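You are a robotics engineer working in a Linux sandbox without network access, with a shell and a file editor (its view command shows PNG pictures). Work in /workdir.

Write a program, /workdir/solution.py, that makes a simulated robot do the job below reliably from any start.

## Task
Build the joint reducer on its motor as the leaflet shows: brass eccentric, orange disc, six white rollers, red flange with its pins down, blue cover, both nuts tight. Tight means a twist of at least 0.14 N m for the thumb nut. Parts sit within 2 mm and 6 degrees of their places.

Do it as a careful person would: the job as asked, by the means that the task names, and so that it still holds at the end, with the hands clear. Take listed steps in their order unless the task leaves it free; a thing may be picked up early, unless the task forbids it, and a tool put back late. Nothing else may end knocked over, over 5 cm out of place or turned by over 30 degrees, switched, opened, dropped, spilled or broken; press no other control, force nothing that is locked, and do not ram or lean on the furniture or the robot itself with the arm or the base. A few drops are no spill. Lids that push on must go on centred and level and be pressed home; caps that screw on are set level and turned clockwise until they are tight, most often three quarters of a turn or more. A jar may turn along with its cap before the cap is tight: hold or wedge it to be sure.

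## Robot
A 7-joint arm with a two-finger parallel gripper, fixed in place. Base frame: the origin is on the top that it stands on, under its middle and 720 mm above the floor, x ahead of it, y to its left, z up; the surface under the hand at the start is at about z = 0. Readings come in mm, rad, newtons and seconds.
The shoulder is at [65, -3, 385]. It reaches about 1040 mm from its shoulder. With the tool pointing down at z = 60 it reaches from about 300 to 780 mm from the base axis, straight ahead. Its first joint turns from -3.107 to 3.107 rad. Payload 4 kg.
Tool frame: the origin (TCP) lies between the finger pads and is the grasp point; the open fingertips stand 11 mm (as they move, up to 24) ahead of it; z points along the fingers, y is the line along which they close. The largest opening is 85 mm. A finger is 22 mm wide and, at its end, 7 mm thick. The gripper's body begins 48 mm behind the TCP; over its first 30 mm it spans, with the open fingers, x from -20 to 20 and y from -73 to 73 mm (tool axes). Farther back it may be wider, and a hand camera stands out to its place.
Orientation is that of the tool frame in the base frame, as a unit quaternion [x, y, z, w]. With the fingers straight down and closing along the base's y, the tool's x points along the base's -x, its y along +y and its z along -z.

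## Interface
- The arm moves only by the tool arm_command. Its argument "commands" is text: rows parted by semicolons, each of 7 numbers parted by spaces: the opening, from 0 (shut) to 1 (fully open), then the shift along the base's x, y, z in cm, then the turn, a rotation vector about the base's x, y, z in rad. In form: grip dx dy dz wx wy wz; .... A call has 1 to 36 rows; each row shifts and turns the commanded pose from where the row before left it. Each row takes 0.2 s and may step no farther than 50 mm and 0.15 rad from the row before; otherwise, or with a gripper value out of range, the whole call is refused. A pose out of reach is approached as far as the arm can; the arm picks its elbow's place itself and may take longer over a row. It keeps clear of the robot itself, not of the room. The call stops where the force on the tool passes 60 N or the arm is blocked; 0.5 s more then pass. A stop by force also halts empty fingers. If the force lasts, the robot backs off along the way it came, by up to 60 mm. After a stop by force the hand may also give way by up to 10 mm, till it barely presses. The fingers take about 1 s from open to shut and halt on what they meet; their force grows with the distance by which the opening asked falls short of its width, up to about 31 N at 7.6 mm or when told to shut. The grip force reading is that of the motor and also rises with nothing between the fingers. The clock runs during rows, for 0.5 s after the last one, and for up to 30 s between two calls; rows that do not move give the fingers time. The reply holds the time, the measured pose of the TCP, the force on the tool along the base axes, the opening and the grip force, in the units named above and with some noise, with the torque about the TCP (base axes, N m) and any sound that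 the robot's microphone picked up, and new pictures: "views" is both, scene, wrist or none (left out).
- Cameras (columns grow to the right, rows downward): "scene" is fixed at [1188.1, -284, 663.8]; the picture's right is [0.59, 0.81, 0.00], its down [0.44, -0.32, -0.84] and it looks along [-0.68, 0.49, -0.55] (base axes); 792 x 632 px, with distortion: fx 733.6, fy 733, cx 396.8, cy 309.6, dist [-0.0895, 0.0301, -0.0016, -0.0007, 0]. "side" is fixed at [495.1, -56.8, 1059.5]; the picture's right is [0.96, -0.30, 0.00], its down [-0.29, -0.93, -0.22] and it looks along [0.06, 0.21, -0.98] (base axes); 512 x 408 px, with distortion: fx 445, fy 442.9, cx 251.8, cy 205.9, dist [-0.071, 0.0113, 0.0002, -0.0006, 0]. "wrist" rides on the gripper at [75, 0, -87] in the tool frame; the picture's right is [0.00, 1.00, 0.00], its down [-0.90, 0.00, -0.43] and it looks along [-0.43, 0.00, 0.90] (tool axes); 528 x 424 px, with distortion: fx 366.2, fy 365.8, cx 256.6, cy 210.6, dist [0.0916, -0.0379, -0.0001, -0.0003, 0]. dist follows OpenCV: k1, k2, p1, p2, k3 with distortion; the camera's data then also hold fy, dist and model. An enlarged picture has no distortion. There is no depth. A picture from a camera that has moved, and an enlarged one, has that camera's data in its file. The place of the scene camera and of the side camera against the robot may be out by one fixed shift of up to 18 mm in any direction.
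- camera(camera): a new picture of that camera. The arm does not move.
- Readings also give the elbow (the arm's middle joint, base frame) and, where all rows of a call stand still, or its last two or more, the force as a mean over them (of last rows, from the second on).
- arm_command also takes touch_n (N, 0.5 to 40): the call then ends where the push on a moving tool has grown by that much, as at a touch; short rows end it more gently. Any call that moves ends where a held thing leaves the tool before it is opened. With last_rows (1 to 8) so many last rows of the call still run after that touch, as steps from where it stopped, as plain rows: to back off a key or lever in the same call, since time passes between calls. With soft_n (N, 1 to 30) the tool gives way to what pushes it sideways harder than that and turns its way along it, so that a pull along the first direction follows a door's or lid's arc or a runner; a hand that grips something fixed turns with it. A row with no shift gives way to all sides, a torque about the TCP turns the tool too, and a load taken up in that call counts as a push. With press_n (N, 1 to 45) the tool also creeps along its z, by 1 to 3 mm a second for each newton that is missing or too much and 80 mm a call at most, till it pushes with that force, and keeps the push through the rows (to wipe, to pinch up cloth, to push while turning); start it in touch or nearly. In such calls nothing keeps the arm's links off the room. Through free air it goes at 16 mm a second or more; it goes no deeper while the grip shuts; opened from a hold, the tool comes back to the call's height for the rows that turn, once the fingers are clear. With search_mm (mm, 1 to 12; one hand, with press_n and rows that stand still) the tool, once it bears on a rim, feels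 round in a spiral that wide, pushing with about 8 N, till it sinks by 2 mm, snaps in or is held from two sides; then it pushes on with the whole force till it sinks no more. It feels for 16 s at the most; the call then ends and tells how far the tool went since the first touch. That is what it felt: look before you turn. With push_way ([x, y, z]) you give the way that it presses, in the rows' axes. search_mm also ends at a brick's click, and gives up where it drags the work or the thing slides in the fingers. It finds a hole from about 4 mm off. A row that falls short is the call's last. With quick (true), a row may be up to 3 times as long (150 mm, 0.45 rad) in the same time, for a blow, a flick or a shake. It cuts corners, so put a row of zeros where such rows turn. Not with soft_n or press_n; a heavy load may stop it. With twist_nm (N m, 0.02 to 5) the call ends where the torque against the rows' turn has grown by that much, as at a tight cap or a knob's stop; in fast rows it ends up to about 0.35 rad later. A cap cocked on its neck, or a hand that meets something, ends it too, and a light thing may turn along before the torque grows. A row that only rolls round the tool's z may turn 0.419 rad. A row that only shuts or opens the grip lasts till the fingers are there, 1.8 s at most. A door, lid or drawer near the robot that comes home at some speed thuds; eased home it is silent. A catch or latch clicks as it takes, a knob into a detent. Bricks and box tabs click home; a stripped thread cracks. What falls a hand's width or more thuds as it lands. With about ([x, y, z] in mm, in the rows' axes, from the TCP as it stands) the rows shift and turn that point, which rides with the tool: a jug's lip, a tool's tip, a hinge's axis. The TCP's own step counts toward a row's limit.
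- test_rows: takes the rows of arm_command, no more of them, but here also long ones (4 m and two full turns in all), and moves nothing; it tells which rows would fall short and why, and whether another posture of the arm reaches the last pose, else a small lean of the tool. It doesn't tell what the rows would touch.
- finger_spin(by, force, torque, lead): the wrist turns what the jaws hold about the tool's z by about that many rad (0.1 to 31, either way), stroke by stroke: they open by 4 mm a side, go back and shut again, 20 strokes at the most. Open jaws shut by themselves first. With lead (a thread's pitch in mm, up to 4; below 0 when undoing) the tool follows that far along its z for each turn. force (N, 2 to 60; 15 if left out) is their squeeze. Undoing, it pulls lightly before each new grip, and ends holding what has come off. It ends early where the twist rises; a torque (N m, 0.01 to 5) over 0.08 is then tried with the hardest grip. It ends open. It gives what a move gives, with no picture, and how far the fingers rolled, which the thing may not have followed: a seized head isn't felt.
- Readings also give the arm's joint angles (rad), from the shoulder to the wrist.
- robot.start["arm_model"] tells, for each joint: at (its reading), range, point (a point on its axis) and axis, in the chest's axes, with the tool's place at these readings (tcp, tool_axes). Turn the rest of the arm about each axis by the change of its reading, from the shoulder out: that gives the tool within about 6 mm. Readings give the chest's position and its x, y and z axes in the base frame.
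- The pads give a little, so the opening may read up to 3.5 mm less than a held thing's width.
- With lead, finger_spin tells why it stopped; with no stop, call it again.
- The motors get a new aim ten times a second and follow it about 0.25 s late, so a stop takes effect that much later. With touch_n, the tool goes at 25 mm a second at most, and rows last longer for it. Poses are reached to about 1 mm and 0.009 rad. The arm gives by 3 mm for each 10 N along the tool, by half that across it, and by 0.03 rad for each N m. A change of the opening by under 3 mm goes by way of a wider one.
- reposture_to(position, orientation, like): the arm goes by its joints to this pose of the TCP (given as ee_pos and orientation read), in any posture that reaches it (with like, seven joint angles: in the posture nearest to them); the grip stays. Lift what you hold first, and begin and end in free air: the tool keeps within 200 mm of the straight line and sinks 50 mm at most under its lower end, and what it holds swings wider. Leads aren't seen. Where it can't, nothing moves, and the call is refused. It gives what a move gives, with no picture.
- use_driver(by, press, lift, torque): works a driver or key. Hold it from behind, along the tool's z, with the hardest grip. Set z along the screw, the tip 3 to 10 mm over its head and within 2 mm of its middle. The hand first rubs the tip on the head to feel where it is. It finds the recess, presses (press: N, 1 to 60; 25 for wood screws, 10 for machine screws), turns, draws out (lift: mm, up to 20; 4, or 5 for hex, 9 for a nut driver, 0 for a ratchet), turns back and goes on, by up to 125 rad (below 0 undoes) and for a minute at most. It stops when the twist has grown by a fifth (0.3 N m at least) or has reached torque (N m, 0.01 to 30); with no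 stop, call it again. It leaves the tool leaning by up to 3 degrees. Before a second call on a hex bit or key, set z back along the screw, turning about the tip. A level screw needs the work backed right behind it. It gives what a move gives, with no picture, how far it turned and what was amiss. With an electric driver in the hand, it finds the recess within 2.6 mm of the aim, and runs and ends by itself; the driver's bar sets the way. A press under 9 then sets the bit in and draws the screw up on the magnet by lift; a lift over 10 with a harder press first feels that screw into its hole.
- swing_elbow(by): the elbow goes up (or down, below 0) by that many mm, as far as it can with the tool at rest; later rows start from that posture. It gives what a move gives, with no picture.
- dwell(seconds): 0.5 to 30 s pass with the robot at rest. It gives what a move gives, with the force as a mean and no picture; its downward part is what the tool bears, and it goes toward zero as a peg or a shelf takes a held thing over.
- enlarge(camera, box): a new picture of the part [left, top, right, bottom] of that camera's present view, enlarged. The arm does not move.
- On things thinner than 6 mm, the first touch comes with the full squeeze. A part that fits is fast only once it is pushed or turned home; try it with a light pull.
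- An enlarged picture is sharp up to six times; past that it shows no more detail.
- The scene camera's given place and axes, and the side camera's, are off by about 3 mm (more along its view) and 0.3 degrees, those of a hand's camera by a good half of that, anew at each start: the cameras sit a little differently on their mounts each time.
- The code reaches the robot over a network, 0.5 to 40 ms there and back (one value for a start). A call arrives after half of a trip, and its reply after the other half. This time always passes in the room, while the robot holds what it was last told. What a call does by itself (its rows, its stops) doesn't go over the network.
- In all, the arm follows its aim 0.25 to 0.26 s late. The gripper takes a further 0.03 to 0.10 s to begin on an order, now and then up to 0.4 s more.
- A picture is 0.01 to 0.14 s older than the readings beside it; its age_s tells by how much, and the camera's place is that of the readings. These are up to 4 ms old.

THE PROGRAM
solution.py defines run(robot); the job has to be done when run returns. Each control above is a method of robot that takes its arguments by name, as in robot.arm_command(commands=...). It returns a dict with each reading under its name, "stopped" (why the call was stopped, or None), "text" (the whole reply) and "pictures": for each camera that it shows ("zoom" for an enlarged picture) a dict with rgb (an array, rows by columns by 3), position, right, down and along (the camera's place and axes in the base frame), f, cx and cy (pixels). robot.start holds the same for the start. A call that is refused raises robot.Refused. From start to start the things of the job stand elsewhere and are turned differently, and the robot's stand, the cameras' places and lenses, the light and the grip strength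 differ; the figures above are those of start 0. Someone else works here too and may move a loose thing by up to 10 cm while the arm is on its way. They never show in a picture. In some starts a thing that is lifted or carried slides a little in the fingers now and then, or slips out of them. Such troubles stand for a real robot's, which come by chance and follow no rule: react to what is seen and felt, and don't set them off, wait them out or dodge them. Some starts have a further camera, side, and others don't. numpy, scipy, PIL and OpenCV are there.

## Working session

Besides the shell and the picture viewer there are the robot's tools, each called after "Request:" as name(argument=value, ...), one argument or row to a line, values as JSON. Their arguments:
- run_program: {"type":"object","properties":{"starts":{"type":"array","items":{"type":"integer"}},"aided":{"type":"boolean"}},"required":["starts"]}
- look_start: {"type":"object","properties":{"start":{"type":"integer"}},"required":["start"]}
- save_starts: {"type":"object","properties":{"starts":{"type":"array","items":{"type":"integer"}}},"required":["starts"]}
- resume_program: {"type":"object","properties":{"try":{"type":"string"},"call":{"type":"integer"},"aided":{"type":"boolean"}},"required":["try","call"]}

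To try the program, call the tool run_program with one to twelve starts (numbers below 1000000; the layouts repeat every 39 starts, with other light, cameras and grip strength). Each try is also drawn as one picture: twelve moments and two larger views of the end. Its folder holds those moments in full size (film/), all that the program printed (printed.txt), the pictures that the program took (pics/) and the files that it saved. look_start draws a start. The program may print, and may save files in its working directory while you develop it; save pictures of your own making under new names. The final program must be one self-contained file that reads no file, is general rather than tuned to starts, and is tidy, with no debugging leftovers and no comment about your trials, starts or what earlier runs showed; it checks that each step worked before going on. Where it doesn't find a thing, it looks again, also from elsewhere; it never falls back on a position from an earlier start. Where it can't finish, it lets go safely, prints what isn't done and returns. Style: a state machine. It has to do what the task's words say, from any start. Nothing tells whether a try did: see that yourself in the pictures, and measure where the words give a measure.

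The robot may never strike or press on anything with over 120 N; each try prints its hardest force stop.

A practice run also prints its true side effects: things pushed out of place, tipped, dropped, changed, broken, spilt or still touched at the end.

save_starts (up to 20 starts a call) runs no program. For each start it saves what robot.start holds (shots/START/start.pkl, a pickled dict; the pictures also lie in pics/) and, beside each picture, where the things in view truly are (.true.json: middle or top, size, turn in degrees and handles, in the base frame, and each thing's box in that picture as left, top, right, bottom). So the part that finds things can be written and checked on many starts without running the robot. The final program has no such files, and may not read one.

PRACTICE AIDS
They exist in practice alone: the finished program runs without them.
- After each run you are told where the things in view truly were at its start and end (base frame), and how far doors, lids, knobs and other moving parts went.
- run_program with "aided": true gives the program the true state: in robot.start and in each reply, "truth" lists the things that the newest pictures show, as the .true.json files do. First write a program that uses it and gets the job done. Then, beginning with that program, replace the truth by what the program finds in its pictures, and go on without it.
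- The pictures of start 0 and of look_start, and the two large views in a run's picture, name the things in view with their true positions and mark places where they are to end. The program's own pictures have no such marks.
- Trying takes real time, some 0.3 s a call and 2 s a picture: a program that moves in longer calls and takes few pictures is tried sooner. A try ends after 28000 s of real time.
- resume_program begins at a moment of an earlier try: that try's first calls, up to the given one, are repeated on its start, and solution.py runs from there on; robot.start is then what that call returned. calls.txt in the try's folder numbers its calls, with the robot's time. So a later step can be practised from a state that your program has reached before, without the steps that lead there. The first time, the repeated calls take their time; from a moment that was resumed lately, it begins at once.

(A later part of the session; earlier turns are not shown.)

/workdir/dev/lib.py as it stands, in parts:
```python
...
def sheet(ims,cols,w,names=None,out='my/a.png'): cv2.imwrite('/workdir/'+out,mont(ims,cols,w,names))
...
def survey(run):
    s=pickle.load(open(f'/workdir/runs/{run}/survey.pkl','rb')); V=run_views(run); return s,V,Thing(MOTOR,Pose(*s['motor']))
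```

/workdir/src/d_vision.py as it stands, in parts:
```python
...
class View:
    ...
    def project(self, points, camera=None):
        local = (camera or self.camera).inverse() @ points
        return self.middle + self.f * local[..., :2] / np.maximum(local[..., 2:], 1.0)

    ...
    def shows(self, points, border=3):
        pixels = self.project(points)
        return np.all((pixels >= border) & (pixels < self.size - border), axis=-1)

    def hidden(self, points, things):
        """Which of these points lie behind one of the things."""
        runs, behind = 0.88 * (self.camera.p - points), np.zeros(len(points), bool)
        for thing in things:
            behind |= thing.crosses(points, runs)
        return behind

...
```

```bash
cd /workdir && cat src/f_bench.py src/g_plan.py src/h_job.py
```

```text
# ---------------------------------------------------------------- the bench, and moving over it

HIGH_FLOOR, LOW_FLOOR = 290.0, 42.0


class Bench:
    """What is known to stand on the bench."""

    def __init__(self):
        self.fixtures = [Thing(PEDESTAL, Pose(np.zeros(3)))]
        self.loose = []
        self.fitted = []
        self.seen = []

    def things(self, *without):
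        return [thing for thing in self.fixtures + self.loose + self.fitted if thing not in without]

    def clearance(self, points, margins=0.0, without=(), floor=0.0):
        """How much room the points have beyond their margins, up to 30 mm."""
        room = np.minimum(points[..., 2] - floor, 40.0)
        for thing in self.things(*without):
            room = np.minimum(room, thing.distance(points, 40.0))
        return min(30.0, np.min(room - margins))


class Rig:
    """The arm and its camera over the bench."""

    def __init__(self, robot):
        self.robot, self.arm, self.bench = robot, Arm(robot), Bench()
        self.lens = robot.start["pictures"]["wrist"]
        self.mount_error = Pose(np.zeros(3))
        self.held = None
        self.floor = HIGH_FLOOR

    def room(self, pose, opening=None, held=None, **options):
        """The clearance of the hand at this pose, with a thing that it holds (posed in the tool's frame)."""
        points, margins = hand_points(round(self.arm.width if opening is None else opening))
        if held:
            points = np.vstack([points, held.pose @ held.shape.surface])
            margins = np.concatenate([margins, np.zeros(len(held.shape.surface))])
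        return self.bench.clearance(pose @ points, margins, **options)

    def free(self, pose):
        return self.room(pose, held=self.held, floor=self.floor)

    def route(self, goal):
        """The lowest easy way to the goal that keeps clear of everything, as poses."""
        arm, start = self.arm, self.arm.aim
        room, ease = min(12.0, self.free(start) - 1, self.free(goal) - 1), min(0.15, arm.ease(start), arm.ease(goal)) - 0.1
        top = max(start.p[2], goal.p[2])
        for level, upright in product((None, *(z for z in (top, 100, 135, 170, 220, 280, 340) if z >= top)), (False, True)):
            ends = [Pose(at_height(pose.p, level or pose.p[2]), pose.R) for pose in (start, goal)]
            stops = [start, ends[0], *([self.neutral(pose) for pose in ends] if upright else []), ends[1], goal]
            poses = [pose for a, b in zip(stops, stops[1:]) if a is start or np.abs(a.p - b.p).max() + np.abs(a.R - b.R).max() > 1e-3
                     for pose in arm.path(a, b, arc=True)]
            if all(arm.ease(pose) >= ease for pose in poses) and all(self.free(pose) >= room for pose in self.dense(poses)):
                return poses
        raise Trouble("there is no free way for the hand")

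    def dense(self, poses):
        return [pose for a, b in zip([self.arm.aim, *poses], poses) for pose in self.arm.path(a, b, 24.0)]

    def neutral(self, pose):
        """An easy pose near this one, with the fingers straight down."""
        bearing, radius = self.arm.bearing(pose.p), np.clip(apart(pose.p, self.arm.shoulder), 430, 620)
        return Pose(at_height(self.arm.shoulder + radius * flat(bearing), pose.p[2]), tool_turn(bearing))

    def untwist(self):
        """Brings the arm back to its usual posture, high above everything."""
        self.arm.move(Pose(at_height(self.arm.pose.p, max(self.arm.pose.p[2], 380)), self.arm.pose.R))
        self.arm.reposture(self.neutral(self.arm.pose))

    def travel(self, goal):
        for _ in range(3):
            self.arm.follow(self.route(goal))
            if self.arm.off(goal, 6.0, 0.04) or self.arm.twisted():
                self.untwist()
            else:
                return
        raise Trouble("the arm does not get where it is sent")

    def stand_off(self, target, distance, slant=0.0, heading=None, spread=0.9):
        """Moves the camera to look at the target, slanted from the vertical toward its heading as nearly as it can."""
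        arm, options = self.arm, []
        wanted = lean_and_heading(arm.aim)[1] if heading is None else heading
        for side, off in product(arm.bearing(target) + np.arange(-2.0, 2.1, 0.25), np.arange(-spread, spread + 0.01, 0.1)):
            tool = tool_turn(side, CAMERA_SLANT + slant + off)
            pose = Pose(target - tool @ (CAMERA_IN_TOOL @ (UP * distance)), tool)
            ease = arm.ease(pose)
            if ease > 0.1:
                options.append((abs(off) + (0.1 if heading is None else 0.6) * abs(wrap(side - wanted)) - 0.5 * ease, pose))
        for _, pose in sorted(options, key=lambda option: option[0]):
            sight = np.linspace(target, pose @ CAMERA_IN_TOOL.p, 40)
            if self.free(pose) > 8 and self.bench.clearance(sight[4:]) > 3:
                return self.travel(pose)
        raise Trouble("the camera cannot get a view of it")

    def view(self, picture):
        tool = stated_camera(picture) @ CAMERA_IN_TOOL.inverse()
        return View(picture, self.mount_error, [Thing(hand_shape(round(self.arm.width)), tool)])

    def look(self):
        return self.view(self.robot.camera(camera="wrist")["pictures"]["wrist"])

    def zoom(self, middle, half):
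        """An enlarged view round this pixel, reaching half pixels up and down."""
        size = np.array(self.lens["rgb"].shape[1::-1])
        half = np.clip(half, size[1] / 12, size[1] / 2 - 1) * size / size[1]
        middle = np.clip(middle, half, size - half)
        box = [int(x) for x in (*(middle - half), *(middle + half))]
        return self.view(self.robot.enlarge(camera="wrist", box=box)["pictures"]["zoom"])

    def look_at(self, point, half):
        """An enlarged view that shows at least half mm round the point."""
        local = (self.arm.pose @ CAMERA_IN_TOOL).inverse() @ point
        scale = self.lens["f"] / max(local[2], 1.0)
        return self.zoom((self.lens["cx"], self.lens["cy"]) + scale * local[:2], scale * half)

    def tiles(self):
        """Three enlarged views that together show all that the open fingers leave free."""
        size = np.array(self.lens["rgb"].shape[1::-1])
        return [self.zoom(size * middle, 0.28 * size[1]) for middle in ((0.28, 0.3), (0.72, 0.3), (0.5, 0.72))]


# ---------------------------------------------------------------- planning grasps

LEANS = np.radians([0, 15, 30, 45, 55, 62, -15, -28, -35])
HEADINGS = np.arange(24) * TAU / 24
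DOWNWARD = np.diag([1.0, -1.0, -1.0])


@dataclass
class Stance:
    """Where the tool takes or leaves a part, and the pose in free air that it comes from and goes back to."""
    pose: Pose
    hover: Pose
    width: float
    opening: float
    merit: float


class Planner:
    def __init__(self, rig):
        self.rig, self.arm = rig, rig.arm

    def stance(self, pose, width, part, guided=False):
        """The best way to grip or release the part with the tool at this pose, if any; a guided part may touch things."""
        rig, ease = self.rig, self.arm.ease(pose)
        if ease < 0.05:
            return None
        rooms = {width + 2 * gap: min(rig.room(pose, width + 2 * gap, without=[part]), gap - 1) for gap in (4.5, 2.5)}
        opening = max(rooms, key=rooms.get)
        room = min(rooms[opening], rig.room(pose, width, without=[part]))
        if room < 0.5:
            return None
        held = Thing(part.shape, pose.inverse() @ part.pose)
        for way in (UP, -pose.axis):
            least = room
            for distance in (6, 12, 20, 30, 40, 50, 60, 75, 90, 110):
                hover = pose.shifted(way * distance + UP * 4)
                least = min(least, rig.room(hover, opening, None if guided else held, without=[part]))
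                if least < 0.5 or self.arm.ease(hover) < 0.05:
                    break
                if rig.room(hover, opening, held, without=[part], floor=LOW_FLOOR) > 9:
                    return Stance(pose, hover, width, opening, 0.3 * least + min(ease, 0.7))
        return None

    def seating(self, held, seat):
        """The best stance that puts a held part (posed in the tool's frame) on its seat."""
        width = 2 * held.shape.band.radius
        stances = [self.stance(seat @ spin @ held.pose.inverse(), width, Thing(held.shape, seat @ spin), True)
                   for spin in held.shape.turns()]
        return max(filter(None, stances), key=lambda stance: stance.merit, default=None)

    def straight_grasp(self, part, seat):
        """A grasp along the part's axis, with which it can be fitted."""
        shape, width = part.shape, 2 * part.shape.band.radius
        origin = np.array([shape.band.x, 0, shape.band.high - shape.depth + fingertip(width)])
        if shape.lobed:
            grasps = [spin @ Pose(origin, turn_z(roll) @ DOWNWARD) for spin in shape.turns() for roll in (0, np.pi)]
        else:
            grasps = [Pose(origin, turn_z(roll) @ DOWNWARD) for roll in HEADINGS]
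        stances = sorted(filter(None, (self.stance(part.pose @ grasp, width, part) for grasp in grasps)),
                         key=lambda stance: -stance.merit)
        chosen, most = None, -np.inf
        for stance in stances:
            if stance.merit + 1.45 <= most:
                break
            seating = self.seating(Thing(shape, stance.pose.inverse() @ part.pose), seat)
            if seating and stance.merit + seating.merit > most:
                chosen, most = stance, stance.merit + seating.merit
                if shape.fold > 1 and not shape.lobed:
                    break
        return chosen

    def slanted_grasps(self, part):
        """Grasps with a level closing line, as (tool pose, width, length of the part's contact with a pad, lean)."""
        shape, pose, band = part.shape, part.pose, part.shape.band
        length = np.linspace((0, 0, band.low), (0, 0, band.high), 21)
        if shape.lobed:
            ways = [((pose @ spin).yaw, pose @ spin @ (length + (LOBE_CONTACT, 0, 0)), 2 * band.radius) for spin in shape.turns()]
        else:
            headings = HEADINGS[:12] if abs(pose.axis[2]) > 0.98 else [azimuth(pose.axis)]
            ways = [(heading, pose @ length, 2 * band.radius) for heading in headings]
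        if abs(pose.axis[2]) < 0.35 and shape.size < 20:
            ways.append((azimuth(pose.axis) + np.pi / 2, pose.p + np.linspace(-3 * UP, 3 * UP, 21), np.ptp(shape.surface[:, 2])))
        for (heading, contact, width), back, lean in product(ways, (0, np.pi), LEANS):
            centre, tip = Pose(contact[10], tool_turn(heading + back, lean)), fingertip(width)
            if self.arm.ease(centre.shifted(-centre.axis * (tip - 6))) < 0.05:
                continue
            for across, deep in product((0, -3, 3, -6, 6, -9, 9), (-1, 1, 3, 4.5, 6, 8, 11, 14)):
                tool = centre @ Pose(np.array([across, 0, deep - tip]))
                local = tool.inverse() @ contact
                touching = np.mean((abs(local[:, 0]) < 10) & (local[:, 2] < tip - 1)) * np.linalg.norm(contact[-1] - contact[0])
                if touching >= 4.5:
                    yield tool, width, touching, lean

    @staticmethod
    def rests(part, tool):
        """How the part may be set down from this grasp, as (further handlings it then needs, its pose over the origin)."""
        axis, ahead = part.pose.axis, np.cross(tool.R[:, 1], UP)
        if abs(axis @ tool.R[:, 1]) > 0.8:
            aims = [(1, unit(at_height(axis, 0)))]
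        else:
            aims = [(0, UP), (0, -UP)] if part.shape.reversible else [(0, UP)] + [(1, ahead), (1, -ahead)] * int(axis[2] < -0.2)
        for handlings, aim in aims:
            turned = turn(swing(axis, aim)) @ part.pose.R
            yield handlings, Pose(UP * -(part.shape.surface @ turned[2]).min(), turned)

    def regrasp(self, part, spots):
        """A grasp that gets the part to a free spot, upright if it can, with the stance and the part's pose there."""
        options = []
        for tool, width, touching, lean in self.slanted_grasps(part):
            for handlings, rest in self.rests(part, tool):
                there = rest @ part.pose.inverse() @ tool
                last_lean = np.arctan2(there.R[2, 0], -there.R[2, 2])
                if -0.62 < last_lean < 1.1:
                    off_centre = abs((tool.inverse() @ part.pose.p)[0])
                    cost = 3 * handlings + 0.4 * (abs(lean) + abs(last_lean)) - 0.25 * min(touching, 9) + 0.02 * off_centre
                    options.append((cost, tool, width, rest, there))
        chosen, least = None, np.inf
        for cost, tool, width, rest, there in sorted(options, key=lambda option: option[0]):
            if cost - 1.45 >= least:
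                break
            points, margins = hand_points(round(width + 3))
            spare = min(((there @ points)[:, 2] - margins).min(), part.distance(tool @ points, 5.0).min() + 0.5)
            stance = spare > 1.2 and self.stance(tool, width, part)
            if stance and cost - stance.merit < least - 0.05:
                setting = self.setting(Thing(part.shape, tool.inverse() @ part.pose), width, rest, spots)
                if setting:
                    chosen, least = (stance, *setting), cost - stance.merit
        return chosen

    def setting(self, held, width, rest, spots):
        """The stance, and the part's pose, with which a held part is set down in its rest on the first spot that suits."""
        for spot in spots:
            places = [Pose(spot, turn_z(heading)) @ rest for heading in HEADINGS]
            eases = [self.arm.ease(place @ held.pose.inverse()) for place in places]
            for k in np.argsort(eases)[::-1]:
                tool = places[k] @ held.pose.inverse()
                stance = eases[k] > 0.35 and self.stance(tool, width, Thing(held.shape, places[k]), True)
                if stance and self.rig.room(tool, stance.opening, floor=-50) > 6:
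                    return stance, places[k]
        return None

    def free_spots(self, part):
        """Places within easy reach, among the things and so on the bench, where the part has room; the nearest first."""
        bench, arm = self.rig.bench, self.arm
        outline = cv2.convexHull(np.float32([thing.pose.p[:2] for thing in bench.things()] + bench.seen))
        spots = []
        for radius, bearing in product(range(420, 661, 30), arm.bearing(part.pose.p) + np.arange(-1.8, 1.81, 0.06)):
            spot = at_height(arm.shoulder + radius * flat(bearing), 0)
            if cv2.pointPolygonTest(outline, spot[:2].tolist(), True) > 0:
                room = min(thing.distance(spot + np.outer((5, 40, 80), UP), 150.0).min() for thing in bench.things(part))
                if room > part.shape.size + 22:
                    spots.append((0.2 * apart(spot, part.pose.p) + 0.2 * abs(radius - 520) - min(room - part.shape.size, 60), spot))
        return [spot for _, spot in sorted(spots, key=lambda option: option[0])]


# ---------------------------------------------------------------- the job

class Job:
    def __init__(self, robot):
        self.rig = Rig(robot)
        self.arm, self.bench = self.rig.arm, self.rig.bench
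        self.planner = Planner(self.rig)
        self.motor = None

    def find_motor(self):
        rig = self.rig
        places = [place for name, picture in rig.robot.start["pictures"].items() if name != "wrist"
                  for place in motor_guesses(View(picture), 2)]
        places += [at_height(self.arm.shoulder + 480 * flat(bearing), 0) for bearing in (0, 0.8, -0.8, 1.6, -1.6, 2.4, -2.4)]
        for place in places:
            try:
                rig.stand_off(place, 450, heading=self.arm.bearing(place))
            except Trouble:
                continue
            for guess in motor_guesses(rig.look(), 2):
                view = rig.look_at(guess + 50 * UP, 85)
                motor = fit_motor(view, guess)
                if motor.score > 0.5:
                    return self.measure_motor(view, motor)
        raise Trouble("the motor is nowhere to be seen")

    def measure_motor(self, view, motor):
        """Looks at the motor from three sides, which also tells how the camera really sits on the hand."""
        rig, sightings, close_ups = self.rig, [(view, motor.pose)], []
        shaft = at_height(motor.pose.p, PLATE_TOP + SHAFT_HEIGHT)
        bearing, rig.floor = self.arm.bearing(shaft), 120.0
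        for side in (0.0, 1.75, -1.75):
            rig.stand_off(shaft, 185, -CAMERA_SLANT, bearing + side)
            view = rig.look_at(shaft - 15 * UP, 62)
            seen = refine(slide(motor, view, 10, 1.0), [view], (5, 5, 4, 0.01, 0.01, 0.05), reaches=(3, 2, 1.2, 0.8, 0.5, 0.4, 0.3))
            if seen.score > 0.45:
                sightings.append((view, seen.pose))
                close_ups.append(rig.look_at(shaft, 0))
        if len(close_ups) < 2:
            raise Trouble("the motor could not be measured")
        pose, rig.mount_error = calibrate(sightings)
        for view in close_ups:
            view.camera = view.stated @ rig.mount_error
        scores = [sum(refine(Thing(SHAFT_END, pose.turned(UP * half)), [view], (0.2, 0.2, 0, 0, 0, 0), reaches=(0.4, 0.3)).score
                      for view in close_ups) for half in (0, np.pi)]
        self.motor = Thing(MOTOR, pose.turned(UP * np.pi * np.argmax(scores)))
        self.bench.fixtures.append(self.motor)
        rig.floor = HIGH_FLOOR
        return scores

    def survey(self):
        middle = self.motor.pose.p
        bearing, views = self.arm.bearing(middle), []
        for place in [middle, *(middle + 260 * flat(bearing + k * TAU / 6) for k in range(6))]:
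            try:
                self.rig.stand_off(place, 440, heading=self.arm.bearing(place))
            except Trouble:
                continue
            views += self.rig.tiles()
        return views

    def seat(self, shape, x, y, z):
        return self.motor.pose @ Pose(np.array([x, y, PLATE_TOP + z]))

    def inspect(self, part):
        rig, views, seen = self.rig, [], part
        others = self.bench.things(part)
        for slant in (-0.9, 0.0):
            try:
                rig.stand_off(part.pose.p, 170 + part.shape.size, slant, spread=0.2 if slant else 0.9)
            except Trouble:
                continue
            views.append(rig.look_at(part.pose.p, part.shape.size + 10))
        spins = np.arange(0, TAU / part.shape.fold, 0.25)
        seen = best(refine(slide(Thing(part.shape, part.pose @ Pose(np.zeros(3), turn_z(spin))), views[-1], 5, 0.7, others),
                           views, (2, 2, 2, 0, 0, 0.2 * (part.shape.fold < 24)), others) for spin in spins)
        part.pose, part.score = seen.pose, seen.score
        return views

    def approach(self, goal):
        arm = self.arm
        way = arm.aim.p - goal.p
        for rest in (14.0, 0.0):
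            stop = goal.shifted(unit(way) * min(rest, np.linalg.norm(way)))
            if arm.correct(stop, 5.0, touch_n=6):
                raise Trouble("the hand met something")
        for _ in range(3):
            if apart(arm.pose.p, goal.p) > 0.5 or arm.off(goal, 1.0, 0.012):
                arm.correct(goal, touch_n=6)

    def pick(self, part, stance):
        rig, arm = self.rig, self.arm
        arm.grip(stance.opening)
        rig.travel(stance.hover)
        self.approach(stance.pose)
        width = arm.grip(0)
        held = arm.pose.inverse() @ part.pose
        if not part.shape.lobed:
            held = held.shifted(np.array([0, -held.p[1], 0]))
        rig.held = Thing(part.shape, held)
        self.bench.loose.remove(part)
        arm.move(stance.hover, 15.0)

    def feel_held(self):
        rig, arm = self.rig, self.arm
        view = rig.look_at(arm.pose @ rig.held.pose.p, rig.held.shape.size + 4)
        tool = view.blinds[0].pose
        thing = Thing(rig.held.shape, tool @ rig.held.pose)
        seen = refine(thing, [view], (1.0, 0.5, 0.3, 0.005, 0.01, 0.03 * (thing.shape.fold < 24)), frame=tool.R)
        rig.held = Thing(thing.shape, tool.inverse() @ seen.pose, seen.score)
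        return view
```

```bash
cd /workdir && for f in dev/build.py dev/lib.py dev/hooks.py dev/truthful.py dev/x_asm.py dev/t_parts.py dev/t_fix.py dev/mont.py; do echo "#### $f"; cat $f; done
```

```text
#### dev/build.py
import sys,glob
tail=sys.argv[1:] 
s=''.join(open(f).read() for f in sorted(glob.glob('/workdir/src/*.py')))
for t in tail: s+='\n\n'+open(t).read()
open('/workdir/solution.py','w').write(s)
#### dev/lib.py
import sys,json,glob,os,pickle,time
sys.path.insert(0,'/workdir/dev')
exec(''.join(open(f).read() for f in sorted(glob.glob('/workdir/src/*.py'))),globals())
from mont import mont
np.set_printoptions(precision=2,suppress=True,linewidth=200)
def pic(path):
    path=path[:-4] if path.endswith('.png') else path[:-5] if path.endswith('.json') else path
    d=json.load(open(path+'.json')); d['rgb']=cv2.imread(path+'.png')[:,:,::-1].copy(); return d
def draw(view,things,k=2,others=(),crop=None,col=(0,255,0)):
    im=cv2.resize(view.rgb[:,:,::-1],None,fx=k,fy=k,interpolation=cv2.INTER_CUBIC); allp=[]
    for t in things:
        _,px,n,w=view.outline(t,others); allp+=list(px)
        for p in px: cv2.circle(im,tuple(int(x) for x in np.round(((p+.5)*k-.5)*16)),12,col,-1,cv2.LINE_AA,4)
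    if crop and allp:
        allp=np.array(allp)*k; c=(allp.min(0)+allp.max(0))/2; h=(allp.max(0)-allp.min(0)).max()/2*crop
        im=im[int(max(0,c[1]-h)):int(c[1]+h),int(max(0,c[0]-h*1.25)):int(c[0]+h*1.25)]
    return im
if os.path.exists('/workdir/my/a.png'): os.remove('/workdir/my/a.png')
def sheet(ims,cols,w,names=None,out='my/a.png'): cv2.imwrite('/workdir/'+out,mont(ims,cols,w,names))
def run_views(run):
    """views of a run by call number"""
    fs=sorted(f for f in glob.glob(f'/workdir/runs/{run}/pics/*.png') if not os.path.basename(f).startswith('000'))
    fs.sort(key=lambda f:int(os.path.basename(f).split('_')[0]))
    recs=pickle.load(open(f'/workdir/runs/{run}/views.pkl','rb'))
    class L(dict):
        def __missing__(s,n):
            k=[r['n'] for r in recs].index(n); r=recs[k]; f=[fs[k]]
            v=View({**r['pic'],'rgb':cv2.imread(f[0])[:,:,::-1]},Pose(*r['mount']),[Thing(hand_shape(round(r['width'])),Pose(*r['tool']))]); v.n=n; v.tool=Pose(*r['tool']); v.width=r['width']; s[n]=v; return v
    d=L(); d.off=[]; d.recs=recs; d.ns=[r['n'] for r in recs]; return d
SURVEYS=sorted(os.path.basename(f) for f in glob.glob('/workdir/runs/01[01]_*'))
def survey(run):
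    s=pickle.load(open(f'/workdir/runs/{run}/survey.pkl','rb')); V=run_views(run); return s,V,Thing(MOTOR,Pose(*s['motor']))
#### dev/hooks.py
import json,functools,pickle,time,traceback
LOG=open('log.txt','w')
def log(*a): print(*a,file=LOG,flush=True)
np.set_printoptions(precision=2,suppress=True,linewidth=220)
TRUTH={}; VIEWS=[]
class Spy:
    def __init__(s,r): s.r=r; s.start=r.start; s.Refused=r.Refused; s.n=0; s.last=r.start; s.take(r.start)
    def take(s,rep):
        for t in rep.get('truth') or []:
            for k in [k for k in TRUTH if k[0]==t['name'] and np.linalg.norm(np.subtract(k[1],t['centre']))<4]: del TRUTH[k]
            TRUTH[(t['name'],tuple(t['centre']))]=t
    def __getattr__(s,k):
        f=getattr(s.r,k)
        def g(**kw):
            rep=f(**kw); s.n+=1; s.take(rep); s.last=rep; return rep
        return g
_view=Rig.view
def view(self,picture):
    v=_view(self,picture); v.n=self.robot.n
    VIEWS.append(dict(n=v.n,pic={k:x for k,x in picture.items() if k!='rgb'},tool=(self.arm.pose.p,self.arm.pose.R),width=self.arm.width,mount=(self.mount_error.p,self.mount_error.R)))
    pickle.dump(VIEWS,open('views.pkl','wb')); return v
Rig.view=view
_untwist=Rig.untwist
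def untwist(self):
    log('UNTWIST',self.arm.pose.p,self.arm.joints); _untwist(self)
Rig.untwist=untwist
#### dev/truthful.py
def true_things(job):
    names={'brass eccentric':ECCENTRIC,'lobed disc':DISC,'ring roller':ROLLER,'output flange':FLANGE,'reducer cover':COVER,'thumb nut':NUT}
    for t in TRUTH.values():
        c=np.array(t['centre']); yaw=np.radians(t['yaw'])
        if t['name'] in names:
            sh=names[t['name']]; yaw+={ECCENTRIC:np.pi,DISC:np.pi/5}.get(sh,0)
            job.bench.loose.append(Thing(sh,Pose(c,turn_z(yaw))))
        elif 'leaflet' in t['name']:
            job.bench.fixtures.append(Thing(LEAFLET,Pose(at_height(c,0)+turn_z(yaw)@[0,-96.5,0],turn_z(yaw)@turn([LEAFLET_SLOPE,0,0]))))
        elif 'holder' in t['name']:
            job.bench.fixtures.append(Thing(PEG_BOARD if 'peg' in t['name'] else DISC_HOLDER,Pose(at_height(c,0),turn_z(yaw))))
        else: job.bench.fixtures.append(Thing(CLUTTER,Pose(at_height(c,0))))
    m=job.motor.pose
    if not any(t.shape is LEAFLET and apart(t.pose.p,m.p)<300 for t in job.bench.fixtures):
        job.bench.fixtures.append(Thing(LEAFLET,m@Pose(np.array([30,-165,0.]),turn_z(np.pi)@turn([LEAFLET_SLOPE,0,0]))))
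    job.rig.floor=LOW_FLOOR
def save(name,view,things,others=()):
    k=2; im=cv2.resize(view.rgb[:,:,::-1],None,fx=k,fy=k,interpolation=cv2.INTER_CUBIC)
    for t in things:
        for p in view.outline(t,others)[1]: cv2.circle(im,tuple(int(x) for x in np.round(((p+.5)*k-.5)*16)),14,(0,255,0),-1,cv2.LINE_AA,4)
    cv2.imwrite(name+'.jpg',im)
_send=Arm.send
def send(self,rows,**o):
    r=_send(self,rows,**o)
    if r or 'press_n' in o: log('   send',self.robot.n,len(rows),o,r and r[:60],'F',self.force,'T',np.array(self.robot.last['ft_torque']),'p',self.pose.p,'w',self.width)
    return r
Arm.send=send
#### dev/x_asm.py
def run(robot):
    robot=Spy(robot); job=Job(robot); rig,arm,bench=job.rig,job.arm,job.bench
    job.find_motor(); true_things(job); M=job.motor.pose
    log('motor',M.p,np.degrees(M.yaw),[(t.shape.name,t.pose.p) for t in bench.loose])
    bench.seen=[t.pose.p[:2] for t in bench.loose]
    for sl,hd in ((-0.95,0.9),(-0.95,-0.9),(0,0)):
        rig.stand_off(M@[0,0,110.],175,sl,arm.bearing(M.p)+hd); v=rig.look_at(M@[0,0,70.],75); log('motorview',robot.n)
    steps=[(ECCENTRIC,(-THROW,0,6),19),(DISC,(-THROW,0,5),12),*[(ROLLER,(*at,10),28 if k%3 else 37.5) for k,at in enumerate(circle_of(6,33))],
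           (FLANGE,(0,0,22.6),19),(COVER,(0,0,29),42),(NUT,(33,0,39),37.5),(NUT,(-33,0,39),37.5)]
    for i,(shape,at,entry) in enumerate(steps):
      try:
        seat=job.seat(shape,*at)
        part=min((t for t in bench.loose if t.shape is shape),key=lambda t:apart(t.pose.p,M.p))
        p0=part.pose; views=job.inspect(part)
        for k,v in enumerate(views): save(f'i{i:02d}_{k}',v,[part],bench.things(part))
        log(robot.n,'== inspect',shape.name,part.pose.p-p0.p,round(np.degrees(wrap(part.pose.yaw-p0.yaw)),1),round(part.score,2))
        t=time.process_time(); st=job.planner.straight_grasp(part,seat); log('plan',round(time.process_time()-t,1),st and (st.merit,st.opening,st.hover.p-st.pose.p))
        if not st:
            t=time.process_time(); spots=job.planner.free_spots(part); st,put,place=job.planner.regrasp(part,spots)
            log('regrasp',round(time.process_time()-t,1),len(spots),np.degrees(np.linalg.norm(lean_and_heading(st.pose)[0])),st.merit,place.p,(st.pose.inverse()@part.pose).p)
            job.pick(part,st); log('picked',arm.width,rig.held.pose.p)
            v=job.feel_held(); log('held',rig.held.pose.p,round(rig.held.score,2)); save(f'r{i:02d}',v,[Thing(shape,v.blinds[0].pose@rig.held.pose)])
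            rig.travel(put.hover); goal=place@rig.held.pose.inverse()
            job.approach(goal.shifted(UP*3)); r=arm.correct(goal.shifted(-UP*3),2.0,touch_n=3); log('set',bool(r),arm.pose.p-goal.p)
            arm.grip(put.opening); rig.held=None; arm.move(put.hover,15.0)
            part.pose=place; bench.loose.append(part); job.inspect(part); log('again',part.pose.p-place.p,part.score)
            st=job.planner.straight_grasp(part,seat)
        job.pick(part,st); log('picked',arm.width,rig.held.pose.p)
        v=job.feel_held(); log('held',rig.held.pose.p,np.degrees(turn_of(rig.held.pose.R@DOWNWARD)),round(rig.held.score,2))
        st=job.planner.seating(rig.held,seat); log('seating',st.merit,st.opening,st.hover.p-st.pose.p)
        rig.travel(st.hover); h0=rig.held
        v=job.feel_held(); log('held',rig.held.pose.p,np.degrees(turn_of(rig.held.pose.R@DOWNWARD)),round(rig.held.score,2))
        save(f'h{i:02d}',v,[Thing(shape,v.blinds[0].pose@rig.held.pose)])
        goal=st.pose@h0.pose@rig.held.pose.inverse()
        low=shape.surface[:,2].min()+at[2]
        above=goal.shifted(UP*(entry-low+2))
        job.approach(above); log(robot.n,'above',arm.pose.p-above.p,np.degrees(turn_of(arm.pose.R@above.R.T)))
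        if shape is NUT:
            r=arm.correct(goal,2.0,touch_n=4); log('nut touch',bool(r),arm.pose.p-goal.p)
            for _ in range(3):
                rep=arm.note(robot.finger_spin(by=30,torque=0.2,lead=1.0)); log(robot.n,rep['text'][:700].replace('\n',' | '),arm.pose.p-goal.p)
                if rep['stopped']: break
            arm.aim=arm.pose; arm.opening=arm.width; rig.held=None
        else:
            r=arm.correct(goal.shifted(-UP*2),4.0,touch_n=8); log(robot.n,'insert',bool(r),arm.pose.p-goal.p,arm.force)
            if arm.pose.p[2]-goal.p[2]>2:
                arm.send([STILL]*3,press_n=12,search_mm=3); log(robot.n,robot.last['text'][:600].replace('\n',' | '),arm.pose.p-goal.p); arm.aim=arm.pose
            arm.grip(st.opening); rig.held=None
        placed=Thing(shape,seat); 
        arm.move(Pose(at_height(arm.pose.p,st.hover.p[2]),arm.pose.R),15.0)
        v=rig.look_at(M@[0,0,90.],50)
        seen=refine(placed,[v],(1,1,2,0,0,.1*(shape.fold<24)),bench.things()); bench.fitted.append(placed)
        log('placed',(seat.inverse()@seen.pose).p,round(np.degrees((seat.inverse()@seen.pose).yaw),1),round(seen.score,2))
        save(f'p{i:02d}',v,[seen],bench.things(placed))
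      except Exception as e:
        log(traceback.format_exc()); print('failed at',i); break
#### dev/t_parts.py
from lib import *
NAMES={'brass eccentric':ECCENTRIC,'lobed disc':DISC,'ring roller':ROLLER,'output flange':FLANGE,'reducer cover':COVER,'thumb nut':NUT}
def one(r):
    s,V,m=survey(r); vs=[V[n] for n in s['survey']]; t0=time.time()
    known=[m,Thing(PEDESTAL,Pose(np.zeros(3)))]; known+=find_fixtures(vs,m,known); t1=time.time()
    F=find_parts(vs,known); o=[]; used=set(); good=[]
    for t in s['truth']:
        if t['name'] in NAMES:
            c=np.array(t['centre']); f=min(F,key=lambda f:np.linalg.norm(f.pose.p-c)); d=np.linalg.norm(f.pose.p-c); tilt=np.degrees(angle_between(f.pose.axis,UP))
            tt=t['tilt']
            if f.shape.reversible if isinstance(f.shape,Part) else 0: tilt=min(tilt,180-tilt); tt=min(tt,180-tt)
            if d<12: used.add(f)
            if d<3.5 and f.shape is NAMES[t['name']] and abs(tilt-tt)<8: good.append(f'{f.shape.name[:1]}{f.score*100:.0f}')
            else: o.append(f"BAD {t['name']} {c} t{tt} -> {f.shape.name} d{f.pose.p-c} t{tilt:.0f} {f.score:.2f}")
    ex=[f"{f.shape.name[:3]}{f.score*100:.0f}/{getattr(f,'strength',0)*100:.0f}@{(m.pose.inverse()@f.pose.p)[:2].round().astype(int)}" for f in F if f not in used]
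    return f"{r[4:]} {t1-t0:.0f}s {time.time()-t1:.0f}s fix{len(known)-2} "+' '.join(good)+''.join('\n     '+x for x in o)+'\n     extra '+' '.join(ex)
if __name__=='__main__':
    from multiprocessing import Pool
    cv2.setNumThreads(1)
    with Pool(2) as p:
        for x in p.imap(one,sys.argv[1:] or SURVEYS): print(x,flush=True)
#### dev/t_fix.py
from lib import *
for r in SURVEYS:
    s,V,m=survey(r); vs=[V[n] for n in s['survey']]; t0=time.time()
    known=[m,Thing(PEDESTAL,Pose(np.zeros(3)))]
    L=find_oblongs(LEAFLET,[((-210,0,1.5),0),((210,0,1.5),np.pi)],vs,known,3); t1=time.time()
    o=[]
    T=[t for t in s['truth'] if 'leaflet' in t['name'] or 'holder' in t['name']]
    def cmp(th,off):
        c=th.pose@[0,off,0]; t=min(T,key=lambda t:apart(t['centre'],c)); d=turn_z(-np.radians(t['yaw']))@(c-t['centre'])
        return f"{th.shape.name[:4]} {th.rough:.2f} {th.score:.2f} "+(f"[{d[0]:.1f} {d[1]:.1f} {np.degrees(wrap(th.pose.yaw-np.radians(t['yaw']),np.pi)):.1f}]" if np.hypot(*d[:2])<50 else f"@{(m.pose.inverse()@c)[:2].round()}")
    o+=[cmp(t,96.5) for t in L]
    known+=[t for t in L if t.rough>.33 and t.score>.55]
    for sh in (PEG_BOARD,DISC_HOLDER):
        x,y,z=sh.solids[0].high
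        B=find_oblongs(sh,[((-x,-y,z),0),((-x,-y,z),np.pi/2),((x,-y,z),np.pi),((x,-y,z),np.pi/2)],vs,known,1); known+=B
        o+=[cmp(t,0) for t in B]
    print(r[4:],'; '.join(o),f'{t1-t0:.0f}s {time.time()-t1:.0f}s',flush=True)
#### dev/mont.py
#!/usr/bin/env python3
"""mont.py out cols width files...  : contact sheet"""
import sys,cv2,numpy as np,os
def mont(ims,cols,w,names=None):
    h=int(w*0.8); T=[]
    for i,im in enumerate(ims):
        if im is None: im=np.zeros((h,w,3),np.uint8)
        if im.ndim==2: im=cv2.cvtColor(im,cv2.COLOR_GRAY2BGR)
        k=min(w/im.shape[1],h/im.shape[0]); im=cv2.resize(im,(int(im.shape[1]*k),int(im.shape[0]*k)),interpolation=cv2.INTER_AREA if k<1 else cv2.INTER_CUBIC)
        t=np.zeros((h,w,3),np.uint8); t[:im.shape[0],:im.shape[1]]=im
        if names: cv2.putText(t,str(names[i]),(3,13),0,0.45,(0,255,255),1)
        T.append(t)
    while len(T)%cols: T.append(np.zeros((h,w,3),np.uint8))
    return np.vstack([np.hstack(T[i:i+cols]) for i in range(0,len(T),cols)])
if __name__=='__main__':
    fs=sys.argv[4:]
    cv2.imwrite(sys.argv[1],mont([cv2.imread(f) for f in fs],int(sys.argv[2]),int(sys.argv[3]),[os.path.basename(f)[:-4] for f in fs]))
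```

View /workdir/start0/pics/000_scene.png

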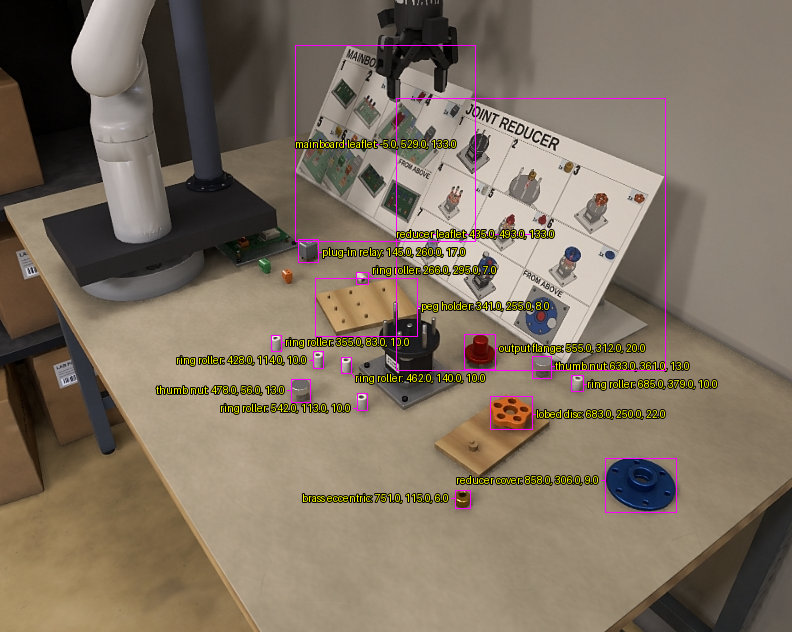

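```bash
cd /workdir && export OMP_NUM_THREADS=1 OPENBLAS_NUM_THREADS=1 && time python3 dev/t_parts.py 011_start2 011_start5 011_start6 011_start10 011_start20 011_start24 011_start26 011_start36
```

```text
start2 6s 99s fix4 e70 r77 r75 r73 r74 r79 r76 f77 c80 n66 n66
     BAD lobed disc [695. 305.  22.] t0 -> disc d[ 3.41 -1.16 -0.95] t0 0.87
     extra rol47/55@[330  12] nut47/55@[427  59] rol52/54@[384  28] rol32/50@[-49  44] rol50/48@[40 40] rol52/48@[386 -57] rol41/47@[-28 -42] rol46/46@[433 -59]
start5 7s 78s fix3 e54 d91 r81 r78 r77 r86 r80 r64 f77 c87 n69 n70
     extra rol78/64@[-475  -29] nut41/57@[-333  -13] rol38/51@[-494  -10] rol34/49@[-48 -43] rol30/49@[-47  42] rol54/47@[-389  -27] rol36/46@[47 42] rol44/46@[-389   55]
start6 9s 106s fix4 e73 d90 r81 r79 r77 r77 r79 r76 f77 c83 n70 n72
     extra dis33/421@[80 56] dis49/419@[-149   86] dis45/396@[138  90] ecc31/220@[157  76] rol76/62@[-476  -30] rol43/55@[-329  -15] rol39/49@[-49 -40] rol35/49@[-47  43] rol31/47@[ 48 -43] rol58/45@[446  56] rol53/45@[-388   55] rol41/45@[-434   56] nut38/45@[-425  -46] rol50/44@[-390  -28] rol34/44@[-378   72]
start10 6s 55s fix4 e56 d93 r81 r80 r81 r76 r73 r78 f79 c83 n78 n77
     extra rol52/58@[330  14] nut32/49@[-48 -35] rol56/49@[387 -56] rol44/46@[381  28] rol38/44@[-19 -42]
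start20 6s 71s fix4 e76 d86 r81 r80 r75 r81 r81 r79 f78 c85 n78 n64
     extra dis53/411@[324 503] ecc33/258@[339 518] ecc74/242@[247 409] rol42/58@[330  15] rol50/51@[381  28] nut35/49@[46 38] rol32/49@[-45 -42] nut33/47@[387 -58] rol39/45@[-46  33]
start24 6s 76s fix4 e72 d90 r80 r80 r79 r79 r79 r80 f76 c83 n75
     BAD thumb nut [213. -94.  13.] t0 -> nut d[-2.22  0.41 -3.85] t0 0.73
     extra dis90/407@[430 349] rol78/61@[479  29] rol42/55@[331  14] rol54/49@[-443  -52] rol35/47@[ 44 -42] rol44/47@[485   7] rol33/46@[-48 -43] rol50/46@[386 -50] rol43/44@[382  29] rol44/44@[433 -59]
start26 7s 60s fix4 e74 d90 r77 r78 r79 r76 r77 r76 f80 c82 n76 n76
     extra rol55/55@[-386  -31] rol47/54@[-330  -15] rol58/49@[-394   52] rol36/48@[40 41] rol57/47@[-45 -43] rol35/45@[-48  42]
start36 8s 72s fix4 e84 d91 r79 r70 r77 r73 r79 r78 f80 c80 n75 n72
     extra dis36/401@[129 -61] rol52/58@[330  15] rol80/58@[477  30] rol33/55@[-47 -43] rol39/48@[-139  -27] rol48/48@[-442  -60] rol34/47@[ 47 -44] nut36/46@[45 38] rol54/45@[386 -50] rol40/45@[436 -58] rol48/45@[389  30]
real	6m7.420s
user	11m0.379s
sys	0m13.638s
```

```bash
cd /workdir && export OMP_NUM_THREADS=1 OPENBLAS_NUM_THREADS=1 && cat > dev/t_look.py <<'E'
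from lib import *
ims=[];names=[]
for r,xy in [('011_start24',(430,349)),('011_start20',(247,409)),('011_start20',(324,503)),('011_start6',(-149,86)),('011_start6',(138,90)),('011_start36',(129,-61)),('011_start36',(477,30)),('011_start2',(384,28)),('011_start2',(330,12))]:
    s,V,m=survey(r); vs=[V[n] for n in s['survey']]; p=m.pose@[*xy,10.]
    c=[v for v in vs if v.shows(p,20) and not v.hidden(p[None],v.blinds)[0]] or [v for v in vs if v.shows(p,2)]
    v=c[0]; px=v.project(p).astype(int); im=cv2.copyMakeBorder(v.rgb[:,:,::-1],120,120,150,150,cv2.BORDER_CONSTANT)
    ims.append(im[px[1]:px[1]+240,px[0]:px[0]+300]); names.append(f'{r[4:]} {p.round()}')
sheet(ims,3,400,names)
E
python3 dev/t_look.py
```

```text
(no output)
```

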